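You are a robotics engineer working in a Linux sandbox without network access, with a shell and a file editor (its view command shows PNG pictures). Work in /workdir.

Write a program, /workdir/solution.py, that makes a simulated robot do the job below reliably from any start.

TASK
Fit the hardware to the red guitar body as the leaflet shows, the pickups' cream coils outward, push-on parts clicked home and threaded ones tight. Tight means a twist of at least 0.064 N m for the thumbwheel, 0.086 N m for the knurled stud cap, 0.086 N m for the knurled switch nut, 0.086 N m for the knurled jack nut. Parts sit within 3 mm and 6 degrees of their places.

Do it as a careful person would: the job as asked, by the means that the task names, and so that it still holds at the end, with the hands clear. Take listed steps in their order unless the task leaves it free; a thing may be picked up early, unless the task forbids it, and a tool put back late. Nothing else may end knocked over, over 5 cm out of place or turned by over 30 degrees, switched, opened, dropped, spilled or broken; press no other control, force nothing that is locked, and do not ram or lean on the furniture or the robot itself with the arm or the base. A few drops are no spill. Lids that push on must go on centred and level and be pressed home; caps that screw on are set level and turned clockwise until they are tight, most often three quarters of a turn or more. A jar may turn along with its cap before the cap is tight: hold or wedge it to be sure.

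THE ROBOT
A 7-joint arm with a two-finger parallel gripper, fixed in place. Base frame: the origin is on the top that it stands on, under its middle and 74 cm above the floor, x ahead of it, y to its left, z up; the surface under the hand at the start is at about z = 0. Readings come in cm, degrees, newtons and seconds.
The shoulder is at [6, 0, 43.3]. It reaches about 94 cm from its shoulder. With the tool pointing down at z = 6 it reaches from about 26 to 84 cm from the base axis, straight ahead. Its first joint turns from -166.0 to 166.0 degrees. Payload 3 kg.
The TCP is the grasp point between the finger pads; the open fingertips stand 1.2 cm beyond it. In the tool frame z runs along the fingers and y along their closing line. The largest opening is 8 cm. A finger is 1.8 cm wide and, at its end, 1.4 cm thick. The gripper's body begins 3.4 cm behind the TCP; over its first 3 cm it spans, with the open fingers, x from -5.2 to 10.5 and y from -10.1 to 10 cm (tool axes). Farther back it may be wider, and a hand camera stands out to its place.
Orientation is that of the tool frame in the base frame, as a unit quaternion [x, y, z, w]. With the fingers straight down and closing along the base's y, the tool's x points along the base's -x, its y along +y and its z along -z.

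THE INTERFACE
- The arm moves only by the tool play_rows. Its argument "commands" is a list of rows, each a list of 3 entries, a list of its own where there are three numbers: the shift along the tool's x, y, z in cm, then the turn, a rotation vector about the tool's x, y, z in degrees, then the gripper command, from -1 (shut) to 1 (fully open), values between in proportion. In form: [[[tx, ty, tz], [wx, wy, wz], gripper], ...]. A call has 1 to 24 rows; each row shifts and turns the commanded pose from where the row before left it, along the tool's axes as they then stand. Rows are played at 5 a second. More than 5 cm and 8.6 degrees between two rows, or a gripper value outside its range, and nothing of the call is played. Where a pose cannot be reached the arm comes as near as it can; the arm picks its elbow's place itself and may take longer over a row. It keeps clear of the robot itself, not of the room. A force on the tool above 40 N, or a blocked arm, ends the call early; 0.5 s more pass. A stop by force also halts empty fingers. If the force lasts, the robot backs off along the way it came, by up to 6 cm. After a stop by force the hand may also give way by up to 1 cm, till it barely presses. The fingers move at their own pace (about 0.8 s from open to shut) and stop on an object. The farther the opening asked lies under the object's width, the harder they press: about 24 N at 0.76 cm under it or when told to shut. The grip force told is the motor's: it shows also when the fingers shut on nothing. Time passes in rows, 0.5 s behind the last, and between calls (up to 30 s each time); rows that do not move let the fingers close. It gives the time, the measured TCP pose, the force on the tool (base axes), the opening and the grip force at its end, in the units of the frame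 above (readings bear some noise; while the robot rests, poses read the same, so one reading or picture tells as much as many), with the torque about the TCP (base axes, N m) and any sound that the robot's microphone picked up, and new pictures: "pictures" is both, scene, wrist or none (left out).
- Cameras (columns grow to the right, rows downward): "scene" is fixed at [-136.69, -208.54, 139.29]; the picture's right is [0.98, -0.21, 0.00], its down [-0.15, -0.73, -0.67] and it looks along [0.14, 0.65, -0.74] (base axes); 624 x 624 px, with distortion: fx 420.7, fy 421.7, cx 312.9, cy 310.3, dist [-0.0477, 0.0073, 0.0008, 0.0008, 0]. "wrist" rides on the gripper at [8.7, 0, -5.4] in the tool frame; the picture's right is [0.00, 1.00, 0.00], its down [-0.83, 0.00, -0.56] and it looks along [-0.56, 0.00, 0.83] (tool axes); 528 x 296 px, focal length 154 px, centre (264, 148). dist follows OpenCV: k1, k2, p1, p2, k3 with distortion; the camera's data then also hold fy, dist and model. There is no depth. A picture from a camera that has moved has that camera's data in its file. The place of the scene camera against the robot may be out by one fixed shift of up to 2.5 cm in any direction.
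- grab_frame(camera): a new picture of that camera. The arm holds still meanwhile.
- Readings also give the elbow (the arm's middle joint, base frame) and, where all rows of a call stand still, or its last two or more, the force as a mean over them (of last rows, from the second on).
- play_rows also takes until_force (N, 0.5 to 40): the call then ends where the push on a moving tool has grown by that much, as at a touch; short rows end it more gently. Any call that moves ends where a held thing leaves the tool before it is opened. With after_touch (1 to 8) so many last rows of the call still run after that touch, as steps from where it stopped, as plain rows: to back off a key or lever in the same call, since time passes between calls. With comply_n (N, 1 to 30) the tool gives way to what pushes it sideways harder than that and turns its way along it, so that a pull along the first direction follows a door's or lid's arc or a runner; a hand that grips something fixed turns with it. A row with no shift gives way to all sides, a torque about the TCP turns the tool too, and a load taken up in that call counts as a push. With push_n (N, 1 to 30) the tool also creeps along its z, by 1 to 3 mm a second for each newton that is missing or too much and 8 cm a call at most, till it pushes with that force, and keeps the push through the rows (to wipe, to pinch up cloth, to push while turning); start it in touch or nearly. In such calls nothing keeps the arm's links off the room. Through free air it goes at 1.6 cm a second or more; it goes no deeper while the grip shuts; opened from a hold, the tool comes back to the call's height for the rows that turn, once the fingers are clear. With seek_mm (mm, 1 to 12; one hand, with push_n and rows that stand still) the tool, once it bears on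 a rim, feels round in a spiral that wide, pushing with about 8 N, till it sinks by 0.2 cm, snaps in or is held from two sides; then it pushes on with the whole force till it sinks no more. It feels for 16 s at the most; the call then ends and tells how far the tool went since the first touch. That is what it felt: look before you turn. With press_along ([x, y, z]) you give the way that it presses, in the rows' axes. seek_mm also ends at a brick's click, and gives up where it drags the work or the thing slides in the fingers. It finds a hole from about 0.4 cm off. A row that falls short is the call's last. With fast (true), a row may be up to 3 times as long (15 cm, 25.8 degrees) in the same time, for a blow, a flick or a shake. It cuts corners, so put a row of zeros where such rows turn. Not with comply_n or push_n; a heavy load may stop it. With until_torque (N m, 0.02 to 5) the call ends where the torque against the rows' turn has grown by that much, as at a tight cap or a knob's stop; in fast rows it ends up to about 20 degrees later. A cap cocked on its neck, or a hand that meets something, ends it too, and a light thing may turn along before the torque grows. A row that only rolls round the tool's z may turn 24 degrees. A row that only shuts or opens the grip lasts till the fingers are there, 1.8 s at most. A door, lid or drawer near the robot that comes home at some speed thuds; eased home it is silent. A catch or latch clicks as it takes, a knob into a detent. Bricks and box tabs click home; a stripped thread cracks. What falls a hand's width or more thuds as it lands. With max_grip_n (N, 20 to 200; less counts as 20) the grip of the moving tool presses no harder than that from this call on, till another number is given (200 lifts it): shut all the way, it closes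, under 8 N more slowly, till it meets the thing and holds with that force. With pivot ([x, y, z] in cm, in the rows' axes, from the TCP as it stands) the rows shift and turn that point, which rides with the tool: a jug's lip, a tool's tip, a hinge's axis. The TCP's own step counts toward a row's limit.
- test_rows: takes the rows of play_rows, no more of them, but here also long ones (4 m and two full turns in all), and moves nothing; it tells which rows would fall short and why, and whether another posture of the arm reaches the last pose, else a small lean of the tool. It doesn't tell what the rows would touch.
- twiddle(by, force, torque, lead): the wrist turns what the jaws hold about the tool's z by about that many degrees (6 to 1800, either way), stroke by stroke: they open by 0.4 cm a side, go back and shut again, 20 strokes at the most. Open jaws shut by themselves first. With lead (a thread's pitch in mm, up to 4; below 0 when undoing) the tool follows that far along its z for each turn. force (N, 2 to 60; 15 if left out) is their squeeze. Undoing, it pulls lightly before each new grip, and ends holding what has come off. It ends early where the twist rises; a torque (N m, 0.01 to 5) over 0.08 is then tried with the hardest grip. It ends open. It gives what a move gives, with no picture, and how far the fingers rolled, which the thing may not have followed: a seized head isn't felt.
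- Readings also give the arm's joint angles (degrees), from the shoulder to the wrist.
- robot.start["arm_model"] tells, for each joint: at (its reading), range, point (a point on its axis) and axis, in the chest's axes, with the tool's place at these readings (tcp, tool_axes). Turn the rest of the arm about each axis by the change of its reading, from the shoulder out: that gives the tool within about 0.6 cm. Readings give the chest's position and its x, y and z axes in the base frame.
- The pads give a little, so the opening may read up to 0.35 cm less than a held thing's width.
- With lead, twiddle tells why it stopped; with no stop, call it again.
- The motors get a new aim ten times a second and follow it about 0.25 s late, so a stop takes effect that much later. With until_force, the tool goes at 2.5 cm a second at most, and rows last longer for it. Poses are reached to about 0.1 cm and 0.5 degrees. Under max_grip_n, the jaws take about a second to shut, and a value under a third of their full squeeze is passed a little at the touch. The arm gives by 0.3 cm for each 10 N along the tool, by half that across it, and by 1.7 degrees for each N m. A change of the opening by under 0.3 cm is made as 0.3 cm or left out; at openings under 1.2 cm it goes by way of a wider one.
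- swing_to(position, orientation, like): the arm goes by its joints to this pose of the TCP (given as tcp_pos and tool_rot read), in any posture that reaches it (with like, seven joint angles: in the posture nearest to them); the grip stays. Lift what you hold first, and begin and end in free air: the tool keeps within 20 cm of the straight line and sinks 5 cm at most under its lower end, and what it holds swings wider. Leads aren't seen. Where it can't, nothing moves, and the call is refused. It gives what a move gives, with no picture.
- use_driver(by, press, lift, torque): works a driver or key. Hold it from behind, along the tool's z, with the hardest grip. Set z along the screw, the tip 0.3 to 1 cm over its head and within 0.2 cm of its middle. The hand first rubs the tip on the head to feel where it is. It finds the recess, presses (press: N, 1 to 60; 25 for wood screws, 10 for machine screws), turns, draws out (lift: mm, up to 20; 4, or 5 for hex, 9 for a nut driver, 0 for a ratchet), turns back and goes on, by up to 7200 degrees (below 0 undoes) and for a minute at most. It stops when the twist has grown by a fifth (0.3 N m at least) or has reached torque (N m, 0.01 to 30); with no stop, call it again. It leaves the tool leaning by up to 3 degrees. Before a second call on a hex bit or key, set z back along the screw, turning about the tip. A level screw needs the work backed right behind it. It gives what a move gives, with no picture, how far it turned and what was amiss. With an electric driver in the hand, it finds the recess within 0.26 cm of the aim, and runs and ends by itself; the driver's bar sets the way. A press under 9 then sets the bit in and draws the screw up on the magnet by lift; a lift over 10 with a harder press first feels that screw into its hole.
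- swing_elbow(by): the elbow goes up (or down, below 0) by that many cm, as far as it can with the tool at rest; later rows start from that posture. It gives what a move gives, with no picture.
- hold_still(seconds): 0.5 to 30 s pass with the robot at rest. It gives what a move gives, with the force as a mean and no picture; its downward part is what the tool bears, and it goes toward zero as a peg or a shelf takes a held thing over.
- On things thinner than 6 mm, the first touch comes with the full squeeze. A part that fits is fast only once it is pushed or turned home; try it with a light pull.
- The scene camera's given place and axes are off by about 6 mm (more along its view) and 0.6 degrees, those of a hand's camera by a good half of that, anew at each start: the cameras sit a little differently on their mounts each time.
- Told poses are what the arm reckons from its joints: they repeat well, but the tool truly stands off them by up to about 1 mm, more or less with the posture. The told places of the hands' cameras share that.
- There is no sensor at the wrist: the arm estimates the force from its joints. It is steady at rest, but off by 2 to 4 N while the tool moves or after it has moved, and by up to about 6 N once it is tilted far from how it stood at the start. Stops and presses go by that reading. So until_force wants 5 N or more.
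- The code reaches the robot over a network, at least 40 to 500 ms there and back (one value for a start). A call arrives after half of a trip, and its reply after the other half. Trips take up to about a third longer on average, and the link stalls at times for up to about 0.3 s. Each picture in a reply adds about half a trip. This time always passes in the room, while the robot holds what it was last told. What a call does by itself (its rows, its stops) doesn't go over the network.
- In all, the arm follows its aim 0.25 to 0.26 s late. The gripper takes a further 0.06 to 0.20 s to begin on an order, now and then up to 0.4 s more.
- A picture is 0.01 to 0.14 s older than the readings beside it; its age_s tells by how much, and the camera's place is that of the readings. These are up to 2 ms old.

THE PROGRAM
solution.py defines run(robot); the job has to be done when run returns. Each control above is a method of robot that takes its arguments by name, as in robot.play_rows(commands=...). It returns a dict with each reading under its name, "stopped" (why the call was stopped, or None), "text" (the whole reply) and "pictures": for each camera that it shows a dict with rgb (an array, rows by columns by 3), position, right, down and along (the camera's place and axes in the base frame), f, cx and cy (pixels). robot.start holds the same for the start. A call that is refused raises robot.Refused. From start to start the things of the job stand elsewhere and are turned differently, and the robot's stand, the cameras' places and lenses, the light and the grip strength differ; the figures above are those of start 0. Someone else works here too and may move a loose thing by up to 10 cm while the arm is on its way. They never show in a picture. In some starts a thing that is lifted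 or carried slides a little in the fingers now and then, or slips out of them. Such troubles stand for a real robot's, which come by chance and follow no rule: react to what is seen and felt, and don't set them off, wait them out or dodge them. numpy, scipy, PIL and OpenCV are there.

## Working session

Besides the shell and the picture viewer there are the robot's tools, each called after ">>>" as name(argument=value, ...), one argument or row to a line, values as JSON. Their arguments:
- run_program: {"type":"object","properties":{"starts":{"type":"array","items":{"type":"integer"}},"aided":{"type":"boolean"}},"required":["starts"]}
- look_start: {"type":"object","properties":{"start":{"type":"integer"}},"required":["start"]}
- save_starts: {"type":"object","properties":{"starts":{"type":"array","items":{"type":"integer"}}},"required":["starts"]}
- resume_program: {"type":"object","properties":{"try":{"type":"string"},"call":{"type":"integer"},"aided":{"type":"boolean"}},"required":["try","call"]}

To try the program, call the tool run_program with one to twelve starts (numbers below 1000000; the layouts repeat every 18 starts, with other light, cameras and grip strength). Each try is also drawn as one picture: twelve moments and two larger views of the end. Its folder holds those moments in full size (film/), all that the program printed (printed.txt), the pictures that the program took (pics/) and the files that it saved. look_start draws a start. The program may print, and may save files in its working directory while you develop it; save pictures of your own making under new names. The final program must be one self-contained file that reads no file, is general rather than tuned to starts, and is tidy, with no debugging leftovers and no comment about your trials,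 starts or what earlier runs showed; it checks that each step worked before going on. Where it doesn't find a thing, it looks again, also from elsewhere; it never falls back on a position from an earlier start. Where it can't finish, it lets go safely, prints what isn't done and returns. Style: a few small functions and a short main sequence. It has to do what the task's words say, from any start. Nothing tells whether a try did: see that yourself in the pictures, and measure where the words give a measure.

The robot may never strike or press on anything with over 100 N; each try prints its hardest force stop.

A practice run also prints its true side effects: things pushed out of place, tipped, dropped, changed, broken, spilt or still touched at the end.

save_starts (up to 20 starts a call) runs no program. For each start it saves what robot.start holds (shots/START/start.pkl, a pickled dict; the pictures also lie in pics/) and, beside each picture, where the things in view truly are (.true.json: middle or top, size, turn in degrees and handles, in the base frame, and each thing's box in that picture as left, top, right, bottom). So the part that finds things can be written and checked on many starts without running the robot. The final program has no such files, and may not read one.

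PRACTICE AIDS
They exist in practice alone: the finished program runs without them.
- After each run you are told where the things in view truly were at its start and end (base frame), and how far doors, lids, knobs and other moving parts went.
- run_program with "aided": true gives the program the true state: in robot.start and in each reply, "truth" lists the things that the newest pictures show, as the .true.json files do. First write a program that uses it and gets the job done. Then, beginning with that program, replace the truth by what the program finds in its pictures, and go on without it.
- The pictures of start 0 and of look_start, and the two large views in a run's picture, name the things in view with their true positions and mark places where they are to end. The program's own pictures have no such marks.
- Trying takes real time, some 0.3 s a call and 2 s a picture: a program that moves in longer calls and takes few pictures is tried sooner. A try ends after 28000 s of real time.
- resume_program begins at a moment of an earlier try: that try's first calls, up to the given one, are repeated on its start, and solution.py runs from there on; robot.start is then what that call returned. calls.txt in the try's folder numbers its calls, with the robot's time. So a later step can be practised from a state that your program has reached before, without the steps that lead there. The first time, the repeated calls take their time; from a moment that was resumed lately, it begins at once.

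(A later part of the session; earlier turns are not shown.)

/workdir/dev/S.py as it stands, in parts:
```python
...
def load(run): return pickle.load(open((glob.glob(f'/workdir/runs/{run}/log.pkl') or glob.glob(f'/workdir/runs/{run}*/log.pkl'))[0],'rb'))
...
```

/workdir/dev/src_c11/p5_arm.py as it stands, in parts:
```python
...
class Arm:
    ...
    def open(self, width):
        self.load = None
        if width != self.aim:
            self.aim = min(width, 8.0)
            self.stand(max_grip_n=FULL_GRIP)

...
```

```bash
cd /workdir/dev; cat src/p7_job.py; cat build.py
```

```text
# ---------------------------------------------------------------- the work

class Fitter:
    """Does the steps of the job, and keeps what it has learnt about the room and the camera."""

    def __init__(self, robot):
        self.arm, self.scene = Arm(robot), Scene()
        self.grey, self.mount, self.surveys, self.empty_views = None, np.zeros(6), 0, []
        self.calibrated, self.body_goal, self.body_settled = False, None, False
        self.failures = 0  # at the present step

    def look(self):
        view = self.arm.view()
        view.mount = self.mount
        if self.grey is not None:
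            view.classify(self.grey)
        return view

    def travel(self, goal, joints=None):
        """Bring the hand to a pose, in a posture like `joints`: straight if that is near and clear, else over everything."""
        arm, scene, points = self.arm, self.scene, self.arm.points()
        joints = None if joints is None else nearest_posture(goal, joints)
        if joints is None:
            options, strain = postures(goal)
            if not len(options):
                raise Trouble("the arm cannot take that pose")
            joints = options[strain.argmin()]
        near, line = nearest_posture(goal, arm.joints), between(arm.pose, goal, 1)
        if (near is not None and np.abs(near - joints).max() < 35 and len(line) < 14
                and gap(scene, line, points, steep=3) > min(gap(scene, line[[0, -1]], points, steep=3) - .1, .5)):
            return arm.move(goal, 2)
        for _ in range(3):
            leave, last, arrive = route(scene, arm.pose, arm.joints, goal, joints, points)
            with suppress(Refusal):
                arm.follow(leave)
            if stops := swings(scene, arm.joints, last, points):
                for stop in stops:
                    arm.swing(stop)
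                return arm.follow(arrive)
            dbg("reroute")
        raise Trouble("the arm has no clear way")

    def look_round(self, poses):
        """Views from those of the poses that the arm can get to."""
        views = []
        for pose in poses:
            try:
                self.travel(pose)
                views.append(self.look())
            except Trouble as trouble:
                print(f"One viewpoint is left out: {trouble}.")
        return views

    def survey(self):
        """Find everything on the table: first from on high, then from closer by. The viewpoints differ each time."""
        scene, shift = self.scene, (0, 17, 8)[self.surveys % 3]
        self.surveys += 1
        self.arm.open(8)
        self.travel(viewpoint(heading(self.arm.pose[:2, 3] - SHOULDER[:2]), 33, 30, -34))
        views = self.look_round([viewpoint(azimuth - shift, 33, 30, -34) for azimuth in range(90, -110, -39)]
                                + [viewpoint(azimuth + shift, 45, 38, -12) for azimuth in range(-90, 90, 34)])
        if self.grey is None:
            self.grey = table_colour(views)
            for view in views:
                view.classify(self.grey)
        scene.find_furniture(views)
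        self.mount = self.mount if self.mount.any() else views[0].mount
        closer = self.look_round(close_viewpoints(scene, shift))
        views += [scene.shade(view) for view in closer + self.empty_views[-4:]]
        scene.find_parts(views, [kind for kind, _ in STEPS[len(scene.steps_done):]])
        dbg("survey", self.mount, len(views), len(scene.loose), report(scene))

    def calibrate(self):
        """Measure how the camera sits on the hand, by rolling the hand over the body."""
        arm, scene = self.arm, self.scene
        way = best(way_to(scene, scene.body.pose @ at(0, y, 13) @ spin @ pointing_down(), 7, rise=.1, sweep=240, plays=(1,))
                   for y in (-4, 0, 4) for spin in spins(45))
        if not way:
            raise Trouble("the hand has no room over the body")
        self.travel(way.contact, way.joints)
        views = [self.look()]
        for _ in range(3):
            arm.swing(arm.joints + ROLL * 80)
            views.append(self.look())
        result = fit(views, BODY, scene.body.pose, (1, 1, .05, .1, .1, 15), mount_freedom=MOUNT_PLAY)
        dbg("calibrate", result.mount, result.pose[:3, 3], rotation_vector(result.pose), round(result.support, 2))
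        if result.support < .3:
            raise Trouble("the guitar body is not where it was")
        self.mount, scene.body.pose, self.calibrated = result.mount, flat(result.pose), True

    def move_body(self, goal):
        """Take the body by the web between its cavities, and ease it to a new pose."""
        arm, scene, web = self.arm, self.scene, at(np.mean(CAVITIES), 0, 4.55, 90)
        for _ in range(4):
            way = best(way_to(scene, scene.body.pose @ web @ spin @ pointing_down(), 7.2, scene.body, 4.5, plays=(.4,))
                       for spin in spins(180))
            if not way:
                raise Trouble("the hand has no room to move the body")
            arm.open(way.opening)
            self.travel(way.hover, way.joints)
            self.find_body(self.look(), web)
            error = inv(scene.body.pose) @ goal
            yaw = heading(error[:2, 0])
            dbg("body to go", error[:2, 3], yaw)
            if norm(error[:2, 3]) < .4 and abs(yaw) < 2:
                return
            contact = min(scene.body.pose @ web @ spins(180) @ pointing_down(), key=lambda pose: norm(pose - way.contact))
            arm.move(at(z=4.5) @ contact)
            arm.reach(contact)
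            arm.pinch(6.25, .3)
            hold, snug = inv(scene.body.pose) @ arm.pose, arm.opening
            arm.drag(between(scene.body.pose, goal, 9, 1.2) @ hold)
            for _ in range(4):
                if arm.opening > snug + .04:  # the body lags behind the fingers; it comes round when rocked to and fro
                    arm.drag(np.array([goal @ at(.9 * np.sin(row * np.pi / 12)) for row in range(25)]) @ hold)
            scene.body.pose = flat(arm.pose @ inv(hold))
            arm.open(8)
            arm.rise(4.5)

    def make_room(self, cramped=()):
        """Move the body a little if the hand needs it. That is done once, and before the pickups fill the cavities."""
        if self.body_goal is None:
            self.body_goal = place_for_body(self.scene, cramped)
        if self.body_goal is not self.scene.body.pose:
            self.move_body(self.body_goal)
        self.body_settled = True

    def find_body(self, view, seat):
        if not self.scene.follow_body(view, seat):
            raise Trouble("the guitar body is not where it was")

    def inspect(self, thing):
        """Find a part by looking at its place from several sides."""
        self.arm.open(8)
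        views = [self.scene.shade(view) for view in self.look_round(side_views(self.scene, thing))]
        if not views or not self.scene.find_again(views, thing):
            self.empty_views += views[:2]
            self.scene.decoys.append(copy(thing))
            raise Trouble(f"the {thing.kind.name} is not where it was")

    def approach(self, kind, seat):
        """Bring the open hand over a part of this kind, making sure by sight of where it lies."""
        arm, scene = self.arm, self.scene
        things = scene.named(kind)
        if not things:
            raise Trouble(f"the {kind.name} is not in sight")
        for thing in things if self.failures else ():
            self.inspect(thing)
        plan = plan_step(scene, things, seat)
        for attempt in range(5):
            arm.open(plan.take.opening)
            if plan.thing.kind.righted:  # only the views from all round show how it lies
                break
            self.travel(*(plan.take.hover, plan.take.joints) if attempt else vantage(scene, plan.take))
            before = copy(plan.thing)
            if not scene.find_again([self.look()], plan.thing):
                self.inspect(plan.thing)
            if attempt and alike(before, plan.thing):
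                break
            plan = plan_step(scene, [plan.thing], seat)
            dbg("plan", kind.name, round(plan.cost, 1), plan.final, plan.take.contact[:3, 3], plan.take.contact[:3, 2], round(plan.take.opening, 2))
        else:
            raise Trouble(f"the {kind.name} cannot be made out")
        self.travel(plan.take.hover, plan.take.joints)
        return plan

    def see_load(self, view, freedom, sags=(0,)):
        """Correct by sight how the part lies in the fingers; it may have sunk in them by one of `sags`."""
        tool, load = self.arm.pose, self.arm.load
        result = best_fit([view.of_hand()], load.kind, [at(z=-sag) @ tool @ load.pose for sag in sags],
                          freedom=freedom, frame=at(z=tool[2, 3]) @ flat(tool))
        dbg("held", len(sags), (inv(flat(tool)) @ (result.pose - tool @ load.pose))[:3, 3], rotation_vector(inv(tool) @ result.pose @ inv(load.pose)), "support", round(result.support, 2), off(load.kind, result.pose))
        if result.support > .35 and result.pose[2, 3] < (tool @ load.pose)[2, 3] + .05:
            load.pose = inv(tool) @ result.pose

    def take(self, plan):
        arm, scene = self.arm, self.scene
        arm.settle(plan.take.hover)
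        try:
            arm.reach(plan.take.contact)
            arm.pinch(plan.grip.width, .14 if plan.final else .5)
        except Trouble:
            scene.dead_ends.append(plan.take.contact)
            arm.open(plan.take.opening)
            arm.move(plan.take.hover, 1)
            raise
        x, _, z = (inv(arm.pose) @ plan.take.contact)[:3, 3]
        arm.load = Thing(plan.thing.kind, at(x, 0, z) @ inv(plan.grip.pose))
        scene.loose.remove(plan.thing)
        self.empty_views = []
        if plan.thing.kind.rack and plan.thing.pose[2, 3] == PEG_TOP:
            scene.racks.append(Thing(plan.thing.kind.rack, plan.thing.pose))
        self.see_load(view := self.look(), PINCHED)
        if arm.load.kind is TIP:
            arm.load.pose = inv(arm.pose) @ as_pinched(view, arm.pose @ arm.load.pose)
            dbg("mouth", rotation_vector(arm.load.pose @ plan.grip.pose))
        arm.move(plan.take.hover, .7)

    def put_down(self, way):
        """Set what the hand holds on the table."""
        arm, load = self.arm, self.arm.load
        self.travel(way.hover, way.joints)
        arm.feel(way.contact)
        middle = arm.pose @ load.pose @ at(z=load.kind.height / 2)
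        self.scene.loose.append(Thing(middle[2, 2] < .5 and load.kind.righted or load.kind, flat(middle)))
        self.scene.upset.add(load.kind.name)
        arm.open(way.opening)
        arm.move(way.hover)

    def fetch(self, kind, seat):
        """Get a part into the hand, with a grip that suits its seat; one that lies awkwardly is moved or righted first."""
        for _ in range(12):
            try:
                plan = self.approach(kind, seat)
            except Cramped:
                if self.body_settled:
                    raise
                self.make_room(self.scene.named(kind))
                continue
            self.take(plan)
            if plan.final:
                return plan.place
            self.put_down(plan.place)
        raise Trouble(f"the {kind.name} cannot be gripped the right way")

    def aim(self, way, seat):
        """See how the part lies in the fingers and where its seat is; give the pose that holds the one over the other."""
        arm, load, view = self.arm, self.arm.load, self.look()
        self.see_load(view, CARRIED, (0, .35, .7))
        view.hide(apply(arm.pose, corners(load)))
        self.find_body(view, seat)
        part, goal = way.hover @ load.pose @ inv(load.kind.upend), self.scene.body.pose @ seat
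        if load.kind is TIP:
            righting = motion([0, 0, 0, *np.degrees(np.cross(part[:3, 2], (0, 0, 1)))])
        else:
            righting = at(yaw=wrap(heading(goal[:2, 0]) - heading(part[:2, 0]), load.kind.period) * (load.kind.period > 15))
        return at(*goal[:2, 3], HOVER) @ righting @ at(*-part[:3, 3]) @ way.hover

    def place(self, way, seat):
        """Set the part in the hand on its seat, press it down and let go."""
        arm, kind, descent = self.arm, self.arm.load.kind, way.hover[2, 3] - way.contact[2, 3]
        dropped = descent < HOVER - seat[2, 3] - kind.rest - .05
        lookout = at(z=max(0, 13.5 - apply(way.hover, CAMERA)[2])) @ way.hover
        arm.clicks = 0
        for _ in range(1 if kind is TIP else 3):  # a miss cocks the tip in the fingers, and so would feeling about
            self.travel(lookout, way.joints)
            hover = self.aim(way, seat)
            contact = at(z=-descent) @ hover
            arm.settle(hover)
            arm.feel(at(z=0 if dropped else -.6) @ contact)
            dbg("touch", kind.name, bool(arm.stopped), dropped, (arm.pose - contact)[:3, 3])
            if kind is TIP:
                arm.press(kind.click, 9)
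                dbg("pressed", arm.clicks, (arm.pose - contact)[:3, 3])
            elif arm.pose[2, 3] > contact[2, 3] + .28:
                arm.press(9, seek_mm=3)
                dbg("sought", (arm.pose - contact)[:3, 3])
            if arm.clicks or arm.pose[2, 3] < contact[2, 3] + .28:
                break
            arm.move(hover, 1)
        else:
            raise Trouble(f"the {kind.name} does not go onto its seat")
        if not dropped and not arm.clicks:
            arm.press(kind.click or 5, 9 if kind.click else 3)
            dbg("pressed", arm.clicks, (arm.pose - contact)[:3, 3])
        arm.open(way.opening)
        arm.move(hover, 1)

    def over_seat(self, way, seat):
        """Bring the empty hand over a seat; give the way's contact, corrected by sight."""
        self.arm.open(way.opening)
        self.travel(way.hover, way.joints)
        self.find_body(self.look(), seat)
        contact = at(*(self.scene.body.pose @ seat - way.contact)[:2, 3]) @ way.contact
        self.arm.settle(at(z=3) @ contact)
        return contact

    def tighten(self, kind, seat):
        """Spin a threaded part down to near the end, twist it until it bears the torque, and snug it up."""
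        arm, (way, sweep) = self.arm, way_to_turn(self.scene, kind, seat)
        contact = self.over_seat(way, seat)
        arm.reach(contact)
        joints, width, strokes = arm.joints, 2 * kind.radius, int(np.ceil(kind.turns * 360 / sweep))
        for done in range(strokes):
            arm.stroke(at(z=kind.rest * (1 - done / strokes) / 2) @ contact, joints, (kind.turns * 360 - 25) / strokes, width, LIGHT_GRIP)
        for _ in range(kind.turns * 6 + 4):
            tight = arm.twist(contact, joints, 60, kind.torque * 1.25)
            dbg("twist", tight, arm.text.split("rolled:")[1][:6].strip(), (arm.pose - contact)[:3, 3])
            if tight:
                arm.stroke(contact, joints, 60, width, FIRM_GRIP)
                return arm.rise(3)
        raise Trouble(f"the {kind.name} does not get tight")

    def click_home(self, kind, seat):
        """Push a part home with the fingertips."""
        arm, way = self.arm, way_to_press(self.scene, kind, seat)
        arm.open(way.opening)
        self.travel(way.hover, way.joints)
        arm.feel(at(z=-.5) @ way.contact)
        dbg("click touch", (arm.pose - way.contact)[:3, 3])
        for force in np.linspace(kind.click, 30, 3):
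            if arm.pose[2, 3] < way.contact[2, 3] - .3:
                break
            arm.press(force, 9)
            dbg("click", force, arm.clicks, (arm.pose - way.contact)[:3, 3])
            if arm.clicks:
                break
        height = arm.pose[2, 3] - way.contact[2, 3]
        arm.move(way.hover, 1)
        if not -.3 < height < (.25 if arm.clicks else .15):
            raise Trouble(f"the {kind.name} does not click home")

    def is_seated(self, kind, seat, least_match):
        """Look whether a part sits on its seat; one that is to be turned or pushed home may still stand proud."""
        scene, slack = self.scene, .55 if kind.click else kind.rest
        way = next(filter(None, (way_to_place(scene, kind, seat, grip) for grip in kind.grips)), None)
        if not way:
            raise Trouble(f"the hand has no room at the seat of the {kind.name}")
        self.arm.open(way.opening)
        self.travel(*vantage(scene, way))
        view = self.look()
        if not scene.follow_body(deepcopy(view), seat):
            return False
        due = scene.body.pose @ seat
        result = best_fit([view], kind, [due @ at(z=z) @ kind.upend for z in {0, slack}], freedom=(.15, .15, .3, 0, 0, 4), frame=due)
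        error = inv(due) @ result.pose @ inv(kind.upend)
        dbg("seated", kind.name, error[:3, 3], round(heading(error[:2, 0]), 1), "support", round(result.support, 2), "like", round(likeness([view], kind, result.pose), 2), off(kind, due @ kind.upend))
        return (result.support + likeness([view], kind, result.pose) > least_match and norm(error[:2, 3]) < .3
                and -.35 < error[2, 3] < slack + .3 and abs(heading(error[:2, 0])) < 5 and not miscoloured([view], kind, result.pose))

    def let_go(self):
        """Get the hand empty and clear of things; what it holds is set down on the table."""
        arm = self.arm
        if arm.load:
            held = Thing(arm.load.kind, arm.pose @ arm.load.pose)
            way = way_to_put_down(self.scene, held, Grip(inv(arm.load.pose), arm.opening, 0), held.kind.grips[0])
            if not way:
                raise Trouble(f"there is no place to put the {held.kind.name} down")
            self.put_down(way)
        elif not arm.aim:
            arm.open(arm.opening + .8)
        if arm.pose[2, 3] < 11:
            ways_out = at(z=3) @ arm.pose, arm.pose @ at(z=-3)
            arm.feel(max(ways_out, key=lambda pose: gap(self.scene, between(arm.pose, pose, 1)[1:], arm.points())), 15, .6)

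    def do_step(self, kind, seat):
        """Fit one part, and check it."""
        self.arm.clicks = 0
        if self.failures:
            self.scene.upset.add(kind.name)
            self.let_go()
        if not (self.failures and self.calibrated and self.is_seated(kind, seat, .7)):
            if self.failures or not self.surveys:
                self.survey()
            if not self.calibrated:
                self.calibrate()
            if kind is PICKUP and not self.body_settled:
                self.make_room()
            self.place(self.fetch(kind, seat), seat)
        if kind.turns:
            self.tighten(kind, seat)
        elif kind.click:
            self.click_home(kind, seat)
        if not self.is_seated(kind, seat, .55):
            raise Trouble(f"the {kind.name} does not sit right")
        dbg("check")
        self.scene.steps_done.append((kind, seat))

    def withdraw(self):
        """Leave the hand empty, open and well over the body."""
        arm = self.arm
        try:
            self.let_go()
        except Trouble:
            arm.feel(at(z=FINGERTIP - arm.pose[2, 3]) @ arm.pose)
            arm.open(arm.opening + 1)
            arm.rise(8)
        arm.open(8)
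        if self.scene.body:
            self.travel(self.scene.body.pose @ at(0, -5, 30, 90) @ pointing_down(-30) @ at(*-CAMERA))


def run(robot):
    fitter = Fitter(robot)
    done = fitter.scene.steps_done
    dbg_resume(fitter)
    while len(done) < len(STEPS) and fitter.failures < 6:
        try:
            dbg_step(fitter, fitter.failures)
            fitter.do_step(*STEPS[len(done)])
            fitter.failures = 0
        except Trouble as trouble:
            print(f"At the {STEPS[len(done)][0].name}: {trouble}.")
            dbg("TROUBLE", trouble)
            fitter.failures += 1
    try:
        fitter.withdraw()
    except Trouble as trouble:
        print(f"The hand stays where it is: {trouble}.")
    left = [kind.name for kind, _ in STEPS[len(done):]]
    print(f"Not fitted: {', '.join(left)}." if left else "All the hardware is fitted.")
    dbg(fitter.look() and "end")
"""build.py [final] [stop=N] [resume=RUN:STEP] [extra=FILE]"""
import sys,glob,re,pickle
opt=dict((a.split('=')+[1])[:2] for a in sys.argv[1:])
s=''.join(open(f).read() for f in sorted(glob.glob('/workdir/dev/src/p[0-9]*.py')))
if 'final' in opt:
    s=re.sub(r'^( *)if not dbg_resume\(fitter\):\n((?:\1    .*\n)+)',lambda m:re.sub(r'^    ','',m[2],flags=re.M),s,flags=re.M)
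    s=re.sub(r'^ *dbg\w*\(.*\n','',s,flags=re.M)
    assert 'dbg' not in s
else:
    state=None
    if 'resume' in opt:
        run,step=opt['resume'].split(':');d=glob.glob(f'/workdir/runs/{run}*')[0];state=pickle.load(open(d+'/states.pkl','rb'))[int(step)];print('resume',d.split('/')[-1],'call',state['calls'])
    s+=f"\n\nSTOP_AT, NEG, RESUME = {opt.get('stop',99)}, {'neg' in opt}, {state!r}\n"
    if 'extra' in opt: s+=open(opt['extra']).read()
    s+=open('/workdir/dev/src/dev_hooks.py').read()
compile(s,'solution','exec');open('/workdir/solution.py','w').write(s);print(s.count('\n'),'lines')
```

```bash
cd /workdir/dev; cat src/dev_hooks.py; cat t18.py; cat t44.py; cat ed.py
```

```text
# ================================================================ development only
import base64, pickle, time, traceback
np.set_printoptions(precision=2, suppress=True, linewidth=250)
_dbg, _D = open('dbg.txt', 'w'), dict(calls=0, pics=[], truth=[], states={}, t0=time.time())
_NAMES = {'thumbwheel': WHEEL, 'tailpiece': TAILPIECE, 'knurled stud cap': CAP, 'saddle bridge': BRIDGE, 'pickup': PICKUP, 'pickup ring': RING,
          'switch disc': DISC, 'knurled switch nut': SWITCH_NUT, 'switch tip': TIP, 'jack plate': JACK_PLATE, 'knurled jack nut': JACK_NUT,
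          'control plate': CONTROL_PLATE, 'tone knob': CREAM_KNOB, 'volume knob': BLACK_KNOB, 'guitar body': BODY, 'parts board': BOARD, 'leaflet': LEAFLET}
_KINDS = {k.name: k for k in _NAMES.values()}
def dbg(*a): print(*a, file=_dbg, flush=True)
def off(kind, pose):
    ts = [t for t in _D['truth'] if _NAMES.get(t['name']) is _KINDS[kind.name]]
    if not ts: return ''
    c = apply(pose, (0, 0, kind.height / 2))
    t = min(ts, key=lambda t: norm(np.array(t['centre']) - c))
    return f"| off {(c - t['centre'])[:2]} foot {pose[2, 3] - t['foot_top_z'][0]:.2f} yaw {wrap(heading(pose[:2, 0]) - t['yaw'] - 90 * (kind is TIP), kind.period) * (kind.period > 15):.1f} tilt {t.get('tilt')}"
def attitude(kind): return '' if not kind.righted else 'INVERTED' if kind.righted.righted else 'SIDE'
def where(kind, pose):
    ts = [t for p in _D['pics'] for t in p['truth'] if _NAMES.get(t['name']) is _KINDS[kind.name]]
    d = min([norm(np.array(t['centre'][:2]) - pose[:2, 3]) for t in ts], default=-1)
    return f"WRONG {d:.1f}" if d > .7 else ''
def report(scene): return f"body {scene.body.pose[:2, 3]} {heading(scene.body.pose[:2, 0]):.1f} boards {[b.pose[:2, 3] for b in scene.boards]}"
def _pack(f):
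    sc = f.scene; th = lambda ts: [(t.kind.name, t.pose.tolist()) for t in ts]
    return dict(table=([float(x) for x in sc.table.kind.blocks[0]], sc.table.pose.tolist()), body=sc.body.pose.tolist(), leaflet=sc.leaflet and sc.leaflet.pose.tolist(), boards=th(sc.boards),
                loose=th(sc.loose), pegs=[(next(k.name for k in _KINDS.values() if k.rack is t.kind), t.pose.tolist()) for t in sc.racks], done=len(sc.steps_done), grey=f.grey.tolist(), mount=f.mount.tolist(), aim=float(f.arm.aim), calls=_D['calls'])
def dbg_step(f, failures):
    n = len(f.scene.steps_done); kind, seat = STEPS[n]; _D['fitter'] = f
    if f.scene.body and not failures: _D['states'][n] = _pack(f)
    dbg(f"==== step {n} {kind.name} call {_D['calls']} real {time.time() - _D['t0']:.0f}")
    if n == STOP_AT: raise KeyError('development stop')
    if NEG and n and not failures:
        try: dbg('EMPTY', f.is_seated(kind, seat, .7))
        except Trouble as t: dbg('EMPTY trouble', t)
def _unpack(sc, d):
    th = lambda ts: [Thing(_KINDS[n], np.array(p)) for n, p in ts]
    sc.table = Thing(Kind('table', [Block(*d['table'][0][:7], TABLE)]), np.array(d['table'][1])); sc.body = Thing(BODY, np.array(d['body'])); sc.leaflet = Thing(LEAFLET, np.array(d['leaflet']))
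    sc.boards, sc.loose, sc.racks, sc.steps_done = th(d['boards']), th(d['loose']), [Thing(t.kind.rack, t.pose) for t in th(d['pegs'])], STEPS[:d['done']]
    return sc
def dbg_resume(f):
    _D['fitter'] = f
    if RESUME is None: return False
    d = RESUME; _unpack(f.scene, d); f.grey, f.mount, f.arm.aim, f.surveys = np.array(d['grey'], 'f4'), np.array(d['mount']), d['aim'], 1; _D['calls'] += d['calls'] - 1; f.calibrated, f.body_settled = True, d['done'] > 6
    return True
class _Proxy:
    SKIP = ('clock', 'tcp_pos', 'tool_rot', 'force', 'moment', 'width', 'grasp_force', 'joint', 'elbow', 'chest', 'truth', 'mean', 'stopped')
    def __init__(s, robot): s._r = robot; s.Refused = robot.Refused; s.start = robot.start; s._last = None
    def __getattr__(s, name):
        def call(**k):
            try: r = getattr(s._r, name)(**k)
            except s.Refused as e: dbg('  . REFUSED', name, {a: b for a, b in k.items() if a != 'commands'}, e); raise
            _D['calls'] += 1
            if name == 'grab_frame':
                l, f = s._last, _D.get('fitter'); _D['truth'] = r.get('truth') or []; load = f and f.arm.load
                _D['pics'].append(dict(pic=r['pictures']['wrist'], tcp=np.array(l['tcp_pos']), R=Rotation.from_quat(l['tool_rot']).as_matrix(), q=l['joint angles'], width=l['width'], truth=_D['truth'], call=_D['calls'],
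                                       by=[x.name for x in traceback.extract_stack()[-6:-3]], step=f and len(f.scene.steps_done), load=load and (load.kind.name, load.pose.copy()), body=f and f.scene.body and f.scene.body.pose.copy(), mount=f and f.mount.copy()))
                dbg(f"  . pic {len(_D['pics']) - 1}")
            else:
                s._last = r
                ex = ' / '.join(x for x in r['text'].split('\n') if not x.startswith(s.SKIP))[:200]
                if name != 'hold_still' or ex or r['stopped']:
                    dbg(f"  . {_D['calls']} t{r['clock']} {name}", len(k.get('commands', ())) or '', {a: round(b, 3) for a, b in k.items() if a not in ('commands', 'position', 'orientation', 'like', 'press_along')} or '', np.array(r['tcp_pos']), 'F', r['force'], 'w', r['width'], 'g', r['grasp_force'], 'q', np.int32(r['joint angles']), (r['stopped'] or '')[:110], ex)
            return r
        return call
_run = run
def run(robot):
    try: _run(_Proxy(robot))
    except KeyError as e: dbg(repr(e))
    except Exception: dbg(traceback.format_exc()); print(traceback.format_exc()[-600:])
    finally:
        pickle.dump(_D['pics'], open('log.pkl', 'wb')); pickle.dump(_D['states'], open('states.pkl', 'wb')); dbg('real', round(time.time() - _D['t0']), 'cpu', round(time.process_time()))
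# whole survey on all logged surveys
from S import *
import sys
SV=pickle.load(open('surveys.pkl','rb'))
part=int(sys.argv[1]);pat=sys.argv[2] if len(sys.argv)>2 else ''
for n,((r,i),d) in enumerate(SV.items()):
    if n%2!=part or not 12<len(d['pics'])<26 or pat not in r: continue
    V=[mkview(l) for l in d['pics']]
    g=table_colour(V[:12]);sc=Scene();t0=time.time();sc.steps_done=STEPS[:d['step']]
    for v in V: v.classify(g);v.mount=d['mount'] if d['mount'] is not None else np.zeros(6)
    sc.find_furniture(V[:12])
    for v in V[12:]: v.mount=V[0].mount;sc.shade(v)
    sc.find_parts(V,[k for k,_ in STEPS[d['step']:]])
    bad=[(t.kind.name,t.pose[:3,3].round(1)) for t in sc.loose if min([norm(t.pose[:2,3]-u['centre'][:2]) for u in d['truth'] if NAMES.get(u['name']) is t.kind],default=9)>.8]
    print(r,i,d['step'],round(time.time()-t0),'missing',20-d['step']-len(sc.loose),bad,flush=True)
# replay the surveys after failures: t44.py RUN [n]
from S import *
import sys
def unpack(d):
    sc=Scene();th=lambda ts:[Thing(BYNAME[n],np.array(p)) for n,p in ts]
    sc.table=Thing(Kind('table',[Block(*d['table'][0][:7],TABLE)]),np.array(d['table'][1]));sc.body=Thing(BODY,np.array(d['body']));sc.leaflet=Thing(LEAFLET,np.array(d['leaflet']))
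    sc.boards,sc.loose,sc.racks,sc.steps_done=th(d['boards']),th(d['loose']),[Thing(t.kind.rack,t.pose) for t in th(d['pegs'])],STEPS[:d['done']];return sc
def groups(L):
    G=[]
    for i,l in enumerate(L):
        key=(l['by'][-2] if l['by'][-1]=='look_round' else None,l['step'])
        if key[0] and G and G[-1][0]==key and G[-1][1][-1]==i-1: G[-1][1].append(i)
        elif key[0]: G.append((key,[i]))
    return G
def views(L,idx,st,sc):
    V=[mkview(L[i]) for i in idx]
    for v in V: v.mount=np.array(st['mount']);v.classify(np.array(st['grey'],'f4'));sc.shade(v)
    return V
if __name__=='__main__':
  for r in runs(sys.argv[1]):
    L=load(r);ST=states(r)
    for (by,step),idx in groups(L):
        if by!='survey' or step not in ST: continue
        sc=unpack(ST[step]);sc.body.pose=L[idx[-1]]['body'];kind=STEPS[step][0];sc.upset={kind.name};V=views(L,idx,ST[step],sc);t0=time.time()
        sc.find_parts(V,[k for k,_ in STEPS[step:]])
        tr=[t for i in idx for t in L[i]['truth'] if NAMES.get(t['name']) is kind]
        for t in sc.named(kind):
            u=min(tr,key=lambda u:norm(t.pose[:2,3]-u['centre'][:2]))
            print(r,step,kind.name,TUMBLES.get(kind.name,[kind]).index(t.kind),t.pose[:3,3],'true',u['centre'],u['foot_top_z'],u.get('tilt'),'WRONG'*int(norm(t.pose[:2,3]-u['centre'][:2])>.8),round(time.time()-t0),flush=True)
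def sub(f,*pairs):
    p=f'/workdir/dev/src/{f}.py' if not f.endswith('.py') else f; s=open(p).read()
    for a,b in zip(pairs[::2],pairs[1::2]):
        assert s.count(a)==1,(s.count(a),a); s=s.replace(a,b)
    open(p,'w').write(s)
def cut(f,a,b,new):
    p=f'/workdir/dev/src/{f}.py'; s=open(p).read(); i=s.index(a); j=s.index(b,i) if b else len(s)
    open(p,'w').write(s[:i]+new+s[j:])
```

```bash
cd /workdir/dev; cp -r src src_c12; cat S.py | head -30; (timeout 560 python t18.py 0 > o1.txt 2>&1 &) ; timeout 560 python t18.py 1 > o2.txt 2>&1; sleep 5; cat o1.txt o2.txt | grep -v "^found\|^ *$" | cut -c1-200 | tail -70
```

```text
from util import *
import time
for f in sorted(glob.glob('/workdir/dev/src/p[0-9]*.py')): exec(compile(open(f).read(),f,'exec'))
def dbg(*a): pass
def off(*a): return ''
where=attitude=off
TRUTH=json.load(open('/workdir/dev/truth.json'))
NAMES={'thumbwheel':WHEEL,'tailpiece':TAILPIECE,'knurled stud cap':CAP,'saddle bridge':BRIDGE,'pickup':PICKUP,'pickup ring':RING,'switch disc':DISC,'knurled switch nut':SWITCH_NUT,'switch tip':TIP,'jack plate':JACK_PLATE,'knurled jack nut':JACK_NUT,'control plate':CONTROL_PLATE,'tone knob':CREAM_KNOB,'volume knob':BLACK_KNOB,'guitar body':BODY,'parts board':BOARD,'leaflet':LEAFLET}
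def tpose(t):
    k=NAMES[t['name']]
    if k is TIP: return at(*t['centre'][:2],round(t['centre'][2]-.5,1),t['yaw']+90)
    if k is LEAFLET: return at(*t['centre'][:2],0,t['yaw'])@at(0,-9.65)
    return at(*t['centre'][:2],t['foot_top_z'][0],t['yaw'])
def mkview(l):
    T=np.eye(4);T[:3,:3]=l['R'];T[:3,3]=l['tcp'];return View(l['pic'],T,l.get('width',8))
def err(k,a,b):
    d=inv(b)@a;return np.r_[a[:2,3]-b[:2,3],0 if k.period==15 else wrap(heading(d[:2,0]),k.period)]
BYNAME={k.name:k for k in NAMES.values()}
def scene(s):
    d=pickle.load(open('/workdir/dev/scenes.pkl','rb'))[s];sc=Scene()
    sc.table=Thing(Kind('table',[Block(*d['table'][0])]),d['table'][1]);sc.body=Thing(BODY,d['body']);sc.leaflet=Thing(LEAFLET,d['leaflet'])
    sc.boards=[Thing(BOARD,p) for p in d['boards']];sc.loose=[Thing(BYNAME[n],p) for n,p in d['loose']];return sc
def crop(l,P,half=30,z=4):
    v=mkview(l);v.mount=l['mount'] if l.get('mount') is not None else np.zeros(6);u=v.pixels(np.array(P,float))
    M=np.float32([[z,0,half*z-u[0]*z],[0,z,half*z-u[1]*z]]);return cv2.warpAffine(l['pic']['rgb'],M,(2*half*z,2*half*z),flags=cv2.INTER_CUBIC)
def runs(pat): return sorted(os.path.basename(d) for d in glob.glob(f'/workdir/runs/{pat}*'))
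def load(run): return pickle.load(open((glob.glob(f'/workdir/runs/{run}/log.pkl') or glob.glob(f'/workdir/runs/{run}*/log.pkl'))[0],'rb'))
def states(run): return pickle.load(open(f'/workdir/runs/{run}/states.pkl','rb'))
038_start1 0 0 31 missing 0 []
038_start1 143 17 6 missing 0 []
038_start11 0 0 31 missing 0 [('jack nut', array([32.4, 51.1,  1.7]))]
038_start11 158 19 6 missing 0 []
038_start12 95 12 15 missing 0 []
038_start6 0 0 34 missing 0 []
039_start21 0 0 35 missing 0 []
039_start24 58 4 31 missing 1 []
039_start24 96 4 31 missing 0 []
039_start24 133 4 31 missing 0 []
039_start27 0 0 31 missing 0 []
039_start27 81 5 27 missing 0 []
039_start32 0 0 40 missing 0 []
039_start32 145 12 17 missing 0 []
039_start32 198 12 18 missing 0 []
039_start32 262 12 17 missing 1 []
038_start1 66 7 23 missing 0 []
038_start10 0 0 31 missing 0 [('jack nut', array([29.9, 37.4,  1.7]))]
038_start11 60 6 24 missing 0 [('jack nut', array([32.3, 51.1,  1.7]))]
038_start12 0 0 34 missing 0 []
038_start4 0 0 36 missing 0 []
039_start18 0 0 32 missing 0 [('jack nut', array([37.6, 60.8,  1.7]))]
039_start24 0 0 35 missing 0 []
039_start24 76 4 31 missing 0 []
039_start24 115 4 37 missing 0 [('stud cap', array([ 51.3, -24.2,   0.8]))]
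039_start25 0 0 40 missing 0 []
039_start27 58 5 27 missing 0 []
039_start27 157 12 13 missing 0 []
039_start32 73 7 32 missing 0 []
039_start32 172 12 17 missing 0 []
039_start32 244 12 17 missing 1 []
```

```bash
cd /workdir/dev; cat > t48.py <<'E'
from S import *
SV=pickle.load(open('surveys.pkl','rb'))
for key in [('038_start11',0),('038_start10',0),('039_start18',0)]:
    d=SV[key]
    print(key,[(u['name'],u['centre']) for u in d['truth'] if 'nut' in u['name']][:6])
E
python t48.py; cat mksurveys.py
```

```text
('038_start11', 0) [('knurled switch nut', [39.8, -12.3, 2.0])]
('038_start10', 0) [('knurled switch nut', [37.1, -22.8, 2.0])]
('039_start18', 0) [('knurled switch nut', [43.7, 2.4, 2.0])]
# collects every logged survey: views + truth (nearest in time) -> surveys.pkl
from S import *
import sys
out={}
for r in sum([runs(p) for p in sys.argv[1:]],[]):
    L=load(r);i=0;st=states(r);grey=np.array(list(st.values())[0]['grey'],'f4') if st else None
    while i<len(L):
        if 'survey' in L[i]['by']:
            j=i
            while j<len(L) and 'survey' in L[j]['by']: j+=1
            tr={}
            for l in L[i:j]:
                for t in l['truth']: tr[t['name'],round(t['centre'][0]),round(t['centre'][1])]=t
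            out[r,i]=dict(pics=L[i:j],truth=list(tr.values()),step=L[i]['step'],grey=grey,mount=L[i]['mount']);i=j
        else: i+=1
pickle.dump(out,open('surveys.pkl','wb'));print(len(out),[(k[0][9:],k[1],v['step'],len(v['pics'])) for k,v in out.items()])
```

```bash
cd /workdir/dev; for f in src/p*.py; do awk -v f=$(basename $f .py) 'length>120 && $0 !~ /^ *dbg/ {print f":"NR":"length": "$0}' $f; done; sed -n 15,20p src/p3_vision.py; cat t4.py
```

```text
p2_models:14:121: # The tool's pose in the frame of the part. With `aside`, the hand stands off to one side and the jaws sweep the part in.
p2_models:40:122:         self.points = np.vstack([raised(block.rim()[::2], z) for block in self.solids for z in (block.bottom, block.top)])
p2_models:106:128:     blocks = [Block((block.bottom + block.top - height) / 2, 0, (block.top - block.bottom) / 2, block.half_x - block.radius / 3,
p2_models:107:126:                     .05, 0, half_width + block.half_y, block.colour if block.half_y > .3 else BRASS) for block in kind.solids]
p2_models:111:122:     return kind, on_side, Kind(kind.name, blocks, 180, by_an_end(2 * half_width, height - plate.top / 2), righted=on_side)
p2_models:122:124:     return Kind("rails", [Block(side * x, side * y, half_x, half_y, .05, BOARD_TOP - PEG_TOP, 0, WOOD) for side in (-1, 1)])
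p2_models:141:126:               [way for yaw in range(0, 360, 90) for way in grips(3.8 if yaw % 180 else 6.9, 1.4, yaw=yaw, pitches=LEANS[:3])],
p2_models:167:125: PICKUP_ON_SIDE = Kind(PICKUP.name, [Block(.1, 0, .95, 3.1, .1, 0, 3.72, BLACK), Block(-1, 0, .15, 3.45, .05, 0, 3.8, GLINT)],
p2_models:169:133: PICKUP_UPSIDE_DOWN = Kind(PICKUP.name, [Block(0, 0, 1.9, 3.45, .1, 0, 2.3, CHROME)], 180, turning(6.9, 1.15), righted=PICKUP_ON_SIDE)
p2_models:170:134: TUMBLES = {ways[0].name: ways for ways in (*map(round_tumbles, (CAP, CREAM_KNOB, BLACK_KNOB)), *map(bar_tumbles, (TAILPIECE, BRIDGE)),
p2_models:181:121:     (-20.73, 6.88), (-21.41, .07), (-20.44, -6.79), (-18.15, -11.87), (-14.37, -15.13), (-9.42, -16.26), (-3.53, -14.91),
p3_vision:56:126:         spot = np.clip((level - cv2.morphologyEx(cv2.blur(level, (2, 2)), cv2.MORPH_OPEN, np.ones((7, 7))) - .12) / .15, 0, 1)
p3_vision:57:131:         self.shares = np.uint8(.5 + 255 * np.array([*fits, 1 - fits[TABLE] - fits[BLACK], fits[BRASS] + fits[CREAM] + fits[CHROME],
p3_vision:66:128:     return ((np.log(rgb + 8) - np.log(grey + 8)) @ np.array([(1 / 3, 1, 0), (1 / 3, -1, 1), (1 / 3, 0, -1)])).astype(np.float32)
p3_vision:124:122:     maps = [np.where(seen, image, cv2.blur(image * seen, (25, 25)) / (cv2.blur(seen, (25, 25)) + 1e-3)) for image in maps]
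p3_vision:137:129:     return sorted(((best[i, j], at(*xy[i, j], height, yaws[i, j])) for i, j in np.argwhere(peaks)), key=lambda hit: -hit[0])[:40]
p3_vision:248:124:     """Move a small orange shape over the table until it parts the pictures best into inside and outside: (misfit, pose)."""
p4_scene:38:134:     return first.kind is second.kind and norm(change[:3, 3]) < .15 and (period == 15 or abs(wrap(heading(change[:2, 0]), period)) < 5)
p4_scene:46:127:     """A measured pose without its small errors of tilt and height. A part that has fallen over is set level by the fingers."""
p4_scene:77:129:     scores = np.array([[place.get(kind.name, [0])[0] for _, place in places] for kind in kinds]).reshape(len(kinds), len(places))
p4_scene:88:121:         self.upset = set()  # names of the parts that may have fallen, and may thus lie any way up and on top of anything
p4_scene:93:123:         return sorted((thing for thing in self.loose if thing.kind.name == kind.name), key=lambda thing: -thing.pose[2, 3])
p4_scene:103:125:         return [thing for thing in fixed + self.boards + self.racks + self.loose + self.fitted() if thing not in (None, but)]
p4_scene:116:126:         middle, (long, wide), yaw = cv2.minAreaRect(np.float32(xy[np.isin(patches, np.flatnonzero(np.bincount(near) > 200))]))
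p4_scene:117:136:         self.table = self.table or Thing(Kind("table", [Block(0, 0, long / 2 + 1, wide / 2 + 1, 0, -9, 0, TABLE)]), at(*middle, 0, yaw))
p4_scene:181:130:             return result.support + likeness(views, kind, result.pose) + .3 * (norm((result.pose[:3, 3] - place) * (1, 1, 3)) < 1)
p5_arm:45:123:     return joints, ((15 / (play + 1)).sum(1) + np.abs(joints) @ (0, 0, .008, 0, .003, 0, 0) + .3 * np.maximum(18 - room, 0)
p5_arm:139:122:         """Go to a posture by the joints, in legs short enough to keep to the planned sweep, and for the robot to take."""
p5_arm:166:130:         """Grip a part at this pose, turn it clockwise and let go. The last joint does it alone, so the hand stays on its axis."""
p6_planner:13:121:     turn(Z, np.arange(0, 360, 30))[:, None, :3, :3] @ np.array([(4.5, 0, z) for z in (-11, -15, -20, -25)])[..., None])])
p6_planner:103:123:     merit = np.minimum(room - thing.kind.radius, 6) * 8 - norm(xy - thing.pose[:2, 3], axis=1) - np.abs(from_axis(xy) - 42)
p6_planner:116:123: Plan = namedtuple("Plan", "cost thing grip take place final")  # one that isn't final only moves the part to a better place
p6_planner:149:131:                 place = place._replace(hover=place.contact @ inv(grip.pose) @ at(y=7.5 * end) @ grip.pose, opening=grip.width + .5)
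p6_planner:168:121:     """The body's pose after a small turn and shift, if the hand needs that over the controls or at the cramped parts."""
p6_planner:170:130:     others = scene.boards + scene.loose + [stand] + ([Thing(LEAFLET_FOOT, scene.leaflet.pose @ at(y=7))] if scene.leaflet else [])
p6_planner:186:128:     x, y, yaw = max((move for move in moves if norm(move[:2]) < 3.8 and room(scene.body.pose @ at(*move[:2], 0, move[2])) > .3),
p6_planner:207:124:         yield from islice((pose for pose in poses if gap(scene, [pose], points) > 1.5 and (postures(pose)[1] < 5).any()), 1)
p6_planner:217:145:     spots = [(azimuth - shift, 58) for azimuth in range(90, -110, -25) if beside(scene.table, viewpoint(azimuth - shift, 58, 0, 0)[:2, 3]) < -10]
p6_planner:218:135:     spots += [(heading(board.pose[:2, 3] - SHOULDER[:2]) + shift / 3, min(from_axis(board.pose[:3, 3]), 64)) for board in scene.boards]
p6_planner:225:125:     """Short ways from a pose up to this height and away from what stands near: length, poses, and the posture at the end."""
p6_planner:233:140:             if gap(scene, way[-1:], points) > 1.2 and gap(scene, [*between(*way[:2], 1), *between(*way[1:], 1)], points, steep=3) > allowed:
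p7_job:22:125:         """Bring the hand to a pose, in a posture like `joints`: straight if that is near and clear, else over everything."""
p7_job:78:124:         way = best(way_to(scene, scene.body.pose @ at(0, y, 13) @ spin @ pointing_down(), 7, rise=.1, sweep=240, plays=(1,))
p7_job:109:122:             contact = min(scene.body.pose @ web @ spins(180) @ pointing_down(), key=lambda pose: norm(pose - way.contact))
p7_job:213:123:         """Get a part into the hand, with a grip that suits its seat; one that lies awkwardly is moved or righted first."""
p7_job:229:122:         """See how the part lies in the fingers and where its seat is; give the pose that holds the one over the other."""
p7_job:238:124:             righting = at(yaw=wrap(heading(goal[:2, 0]) - heading(part[:2, 0]), load.kind.period) * (load.kind.period > 15))
p7_job:287:138:             arm.stroke(at(z=kind.rest * (1 - done / strokes) / 2) @ contact, joints, (kind.turns * 360 - 25) / strokes, width, LIGHT_GRIP)
p7_job:327:133:         result = best_fit([view], kind, [due @ at(z=z) @ kind.upend for z in {0, slack}], freedom=(.15, .15, .3, 0, 0, 4), frame=due)
p7_job:331:134:                 and -.35 < error[2, 3] < slack + .3 and abs(heading(error[:2, 0])) < 5 and not miscoloured([view], kind, result.pose))
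p7_job:346:123:             arm.feel(max(ways_out, key=lambda pose: gap(self.scene, between(arm.pose, pose, 1)[1:], arm.points())), 15, .6)
        for side, (near, far) in product((-1, 1), (((1.15, 1.6), (-.9, 1.9)), ((-.9, 1.9), (-3.4, 4.2)))):
            self.hide(apply(tool, [(x, side * (opening / 2 + y), z) for x in (-1.15, 1.15) for z, thick in (near, far)
                                   for y in (max(-.12, thick - 2.5), thick)]))
        self.past_fingers = self.free.copy()
        for block in STAND.blocks:
            self.hide(block.hull(.3))
from S import *
import sys,os
WHEN=int(os.environ.get("WHEN",0))
def ang(T): return (round(wrap(heading(-T[:2,0]))),round(np.degrees(np.arccos(-T[2,2]))))
for s in map(int,sys.argv[1:]):
    sc=scene(s);moved=False;t0=time.time();out=[];q=np.array([0,20,0,130,0,30,0.]);pose=links(q)[2]
    def go(way,load=None):
        global q,pose
        pts=np.vstack([PALM,fingers(way.opening)]+([] if load is None else [load]))
        try:
            a,l,b=route(sc,pose,q,way.hover,way.joints,pts)
            if a[-1][2,3]>20: out.append(f'   high route {a[-1][:3,3]} {b[0][:3,3]}')
        except Trouble as e: out.append(f'   NO ROUTE {pose[:3,3]} {way.hover[:3,3]}')
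        q,pose=nearest_posture(way.hover,way.joints),way.hover
    for kind,seat in STEPS:
        b=place_for_body(sc,()) if len(sc.steps_done)==6 and not moved else None
        if b is not None and b is not sc.body.pose: out.append(f'move body {(inv(sc.body.pose)@b)[:2,3]} {err(BODY,b,sc.body.pose)[2]:.0f}');sc.body.pose=b
        for it in range(3):
            try: p=plan_step(sc,[t for t in sc.loose if t.kind is kind],seat)
            except Trouble as e:
                out.append(f'FAIL {e}')
                if moved or len(sc.steps_done)>6: break
                moved=True;b=place_for_body(sc,[t for t in sc.loose if t.kind is kind]);out.append(f'early move body {(inv(sc.body.pose)@b)[:2,3]} {err(BODY,b,sc.body.pose)[2]:.0f}');sc.body.pose=b;continue
            if p.cost>16: out.append(f'{kind.name} cost {p.cost:.1f} final {p.final} at {p.thing.pose[:2,3]} grip {p.grip.pose[:3,3]} aside {p.grip.aside:.1f} take {ang(p.take.contact)} {p.take.cost:.1f} play {p.take.opening-p.grip.width:.1f} place {p.place.contact[:3,3]} {ang(p.place.contact)} {p.place.cost:.1f} play {p.place.opening-p.grip.width:.1f}')
            go(p.take);sc.loose.remove(p.thing)
            if p.thing.pose[2,3]>1.5: sc.pegs.append(p.thing)
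            go(p.place,apply(inv(p.grip.pose),kind.points))
            if p.final: break
            sc.loose.append(Thing(kind,p.place.contact@inv(p.grip.pose)))
        if kind.turns:
            try:
                w,sw=way_to_turn(sc,kind,seat);go(w)
                if w.cost>6 or sw<180: out.append(f'turn {kind.name} {w.cost:.1f} sweep {sw}')
            except Trouble as e: out.append(f'FAIL {e}')
        if kind.click:
            try:
                w=way_to_press(sc,kind,seat);go(w)
                if w.cost>7: out.append(f'press {kind.name} {w.cost:.1f} {w.opening} {ang(w.contact)}')
            except Trouble as e: out.append(f'FAIL {e}')
        sc.steps_done.append((kind,seat))
    print('==',s,round(time.time()-t0),'s');print('\n'.join('  '+o for o in out),flush=True)
```

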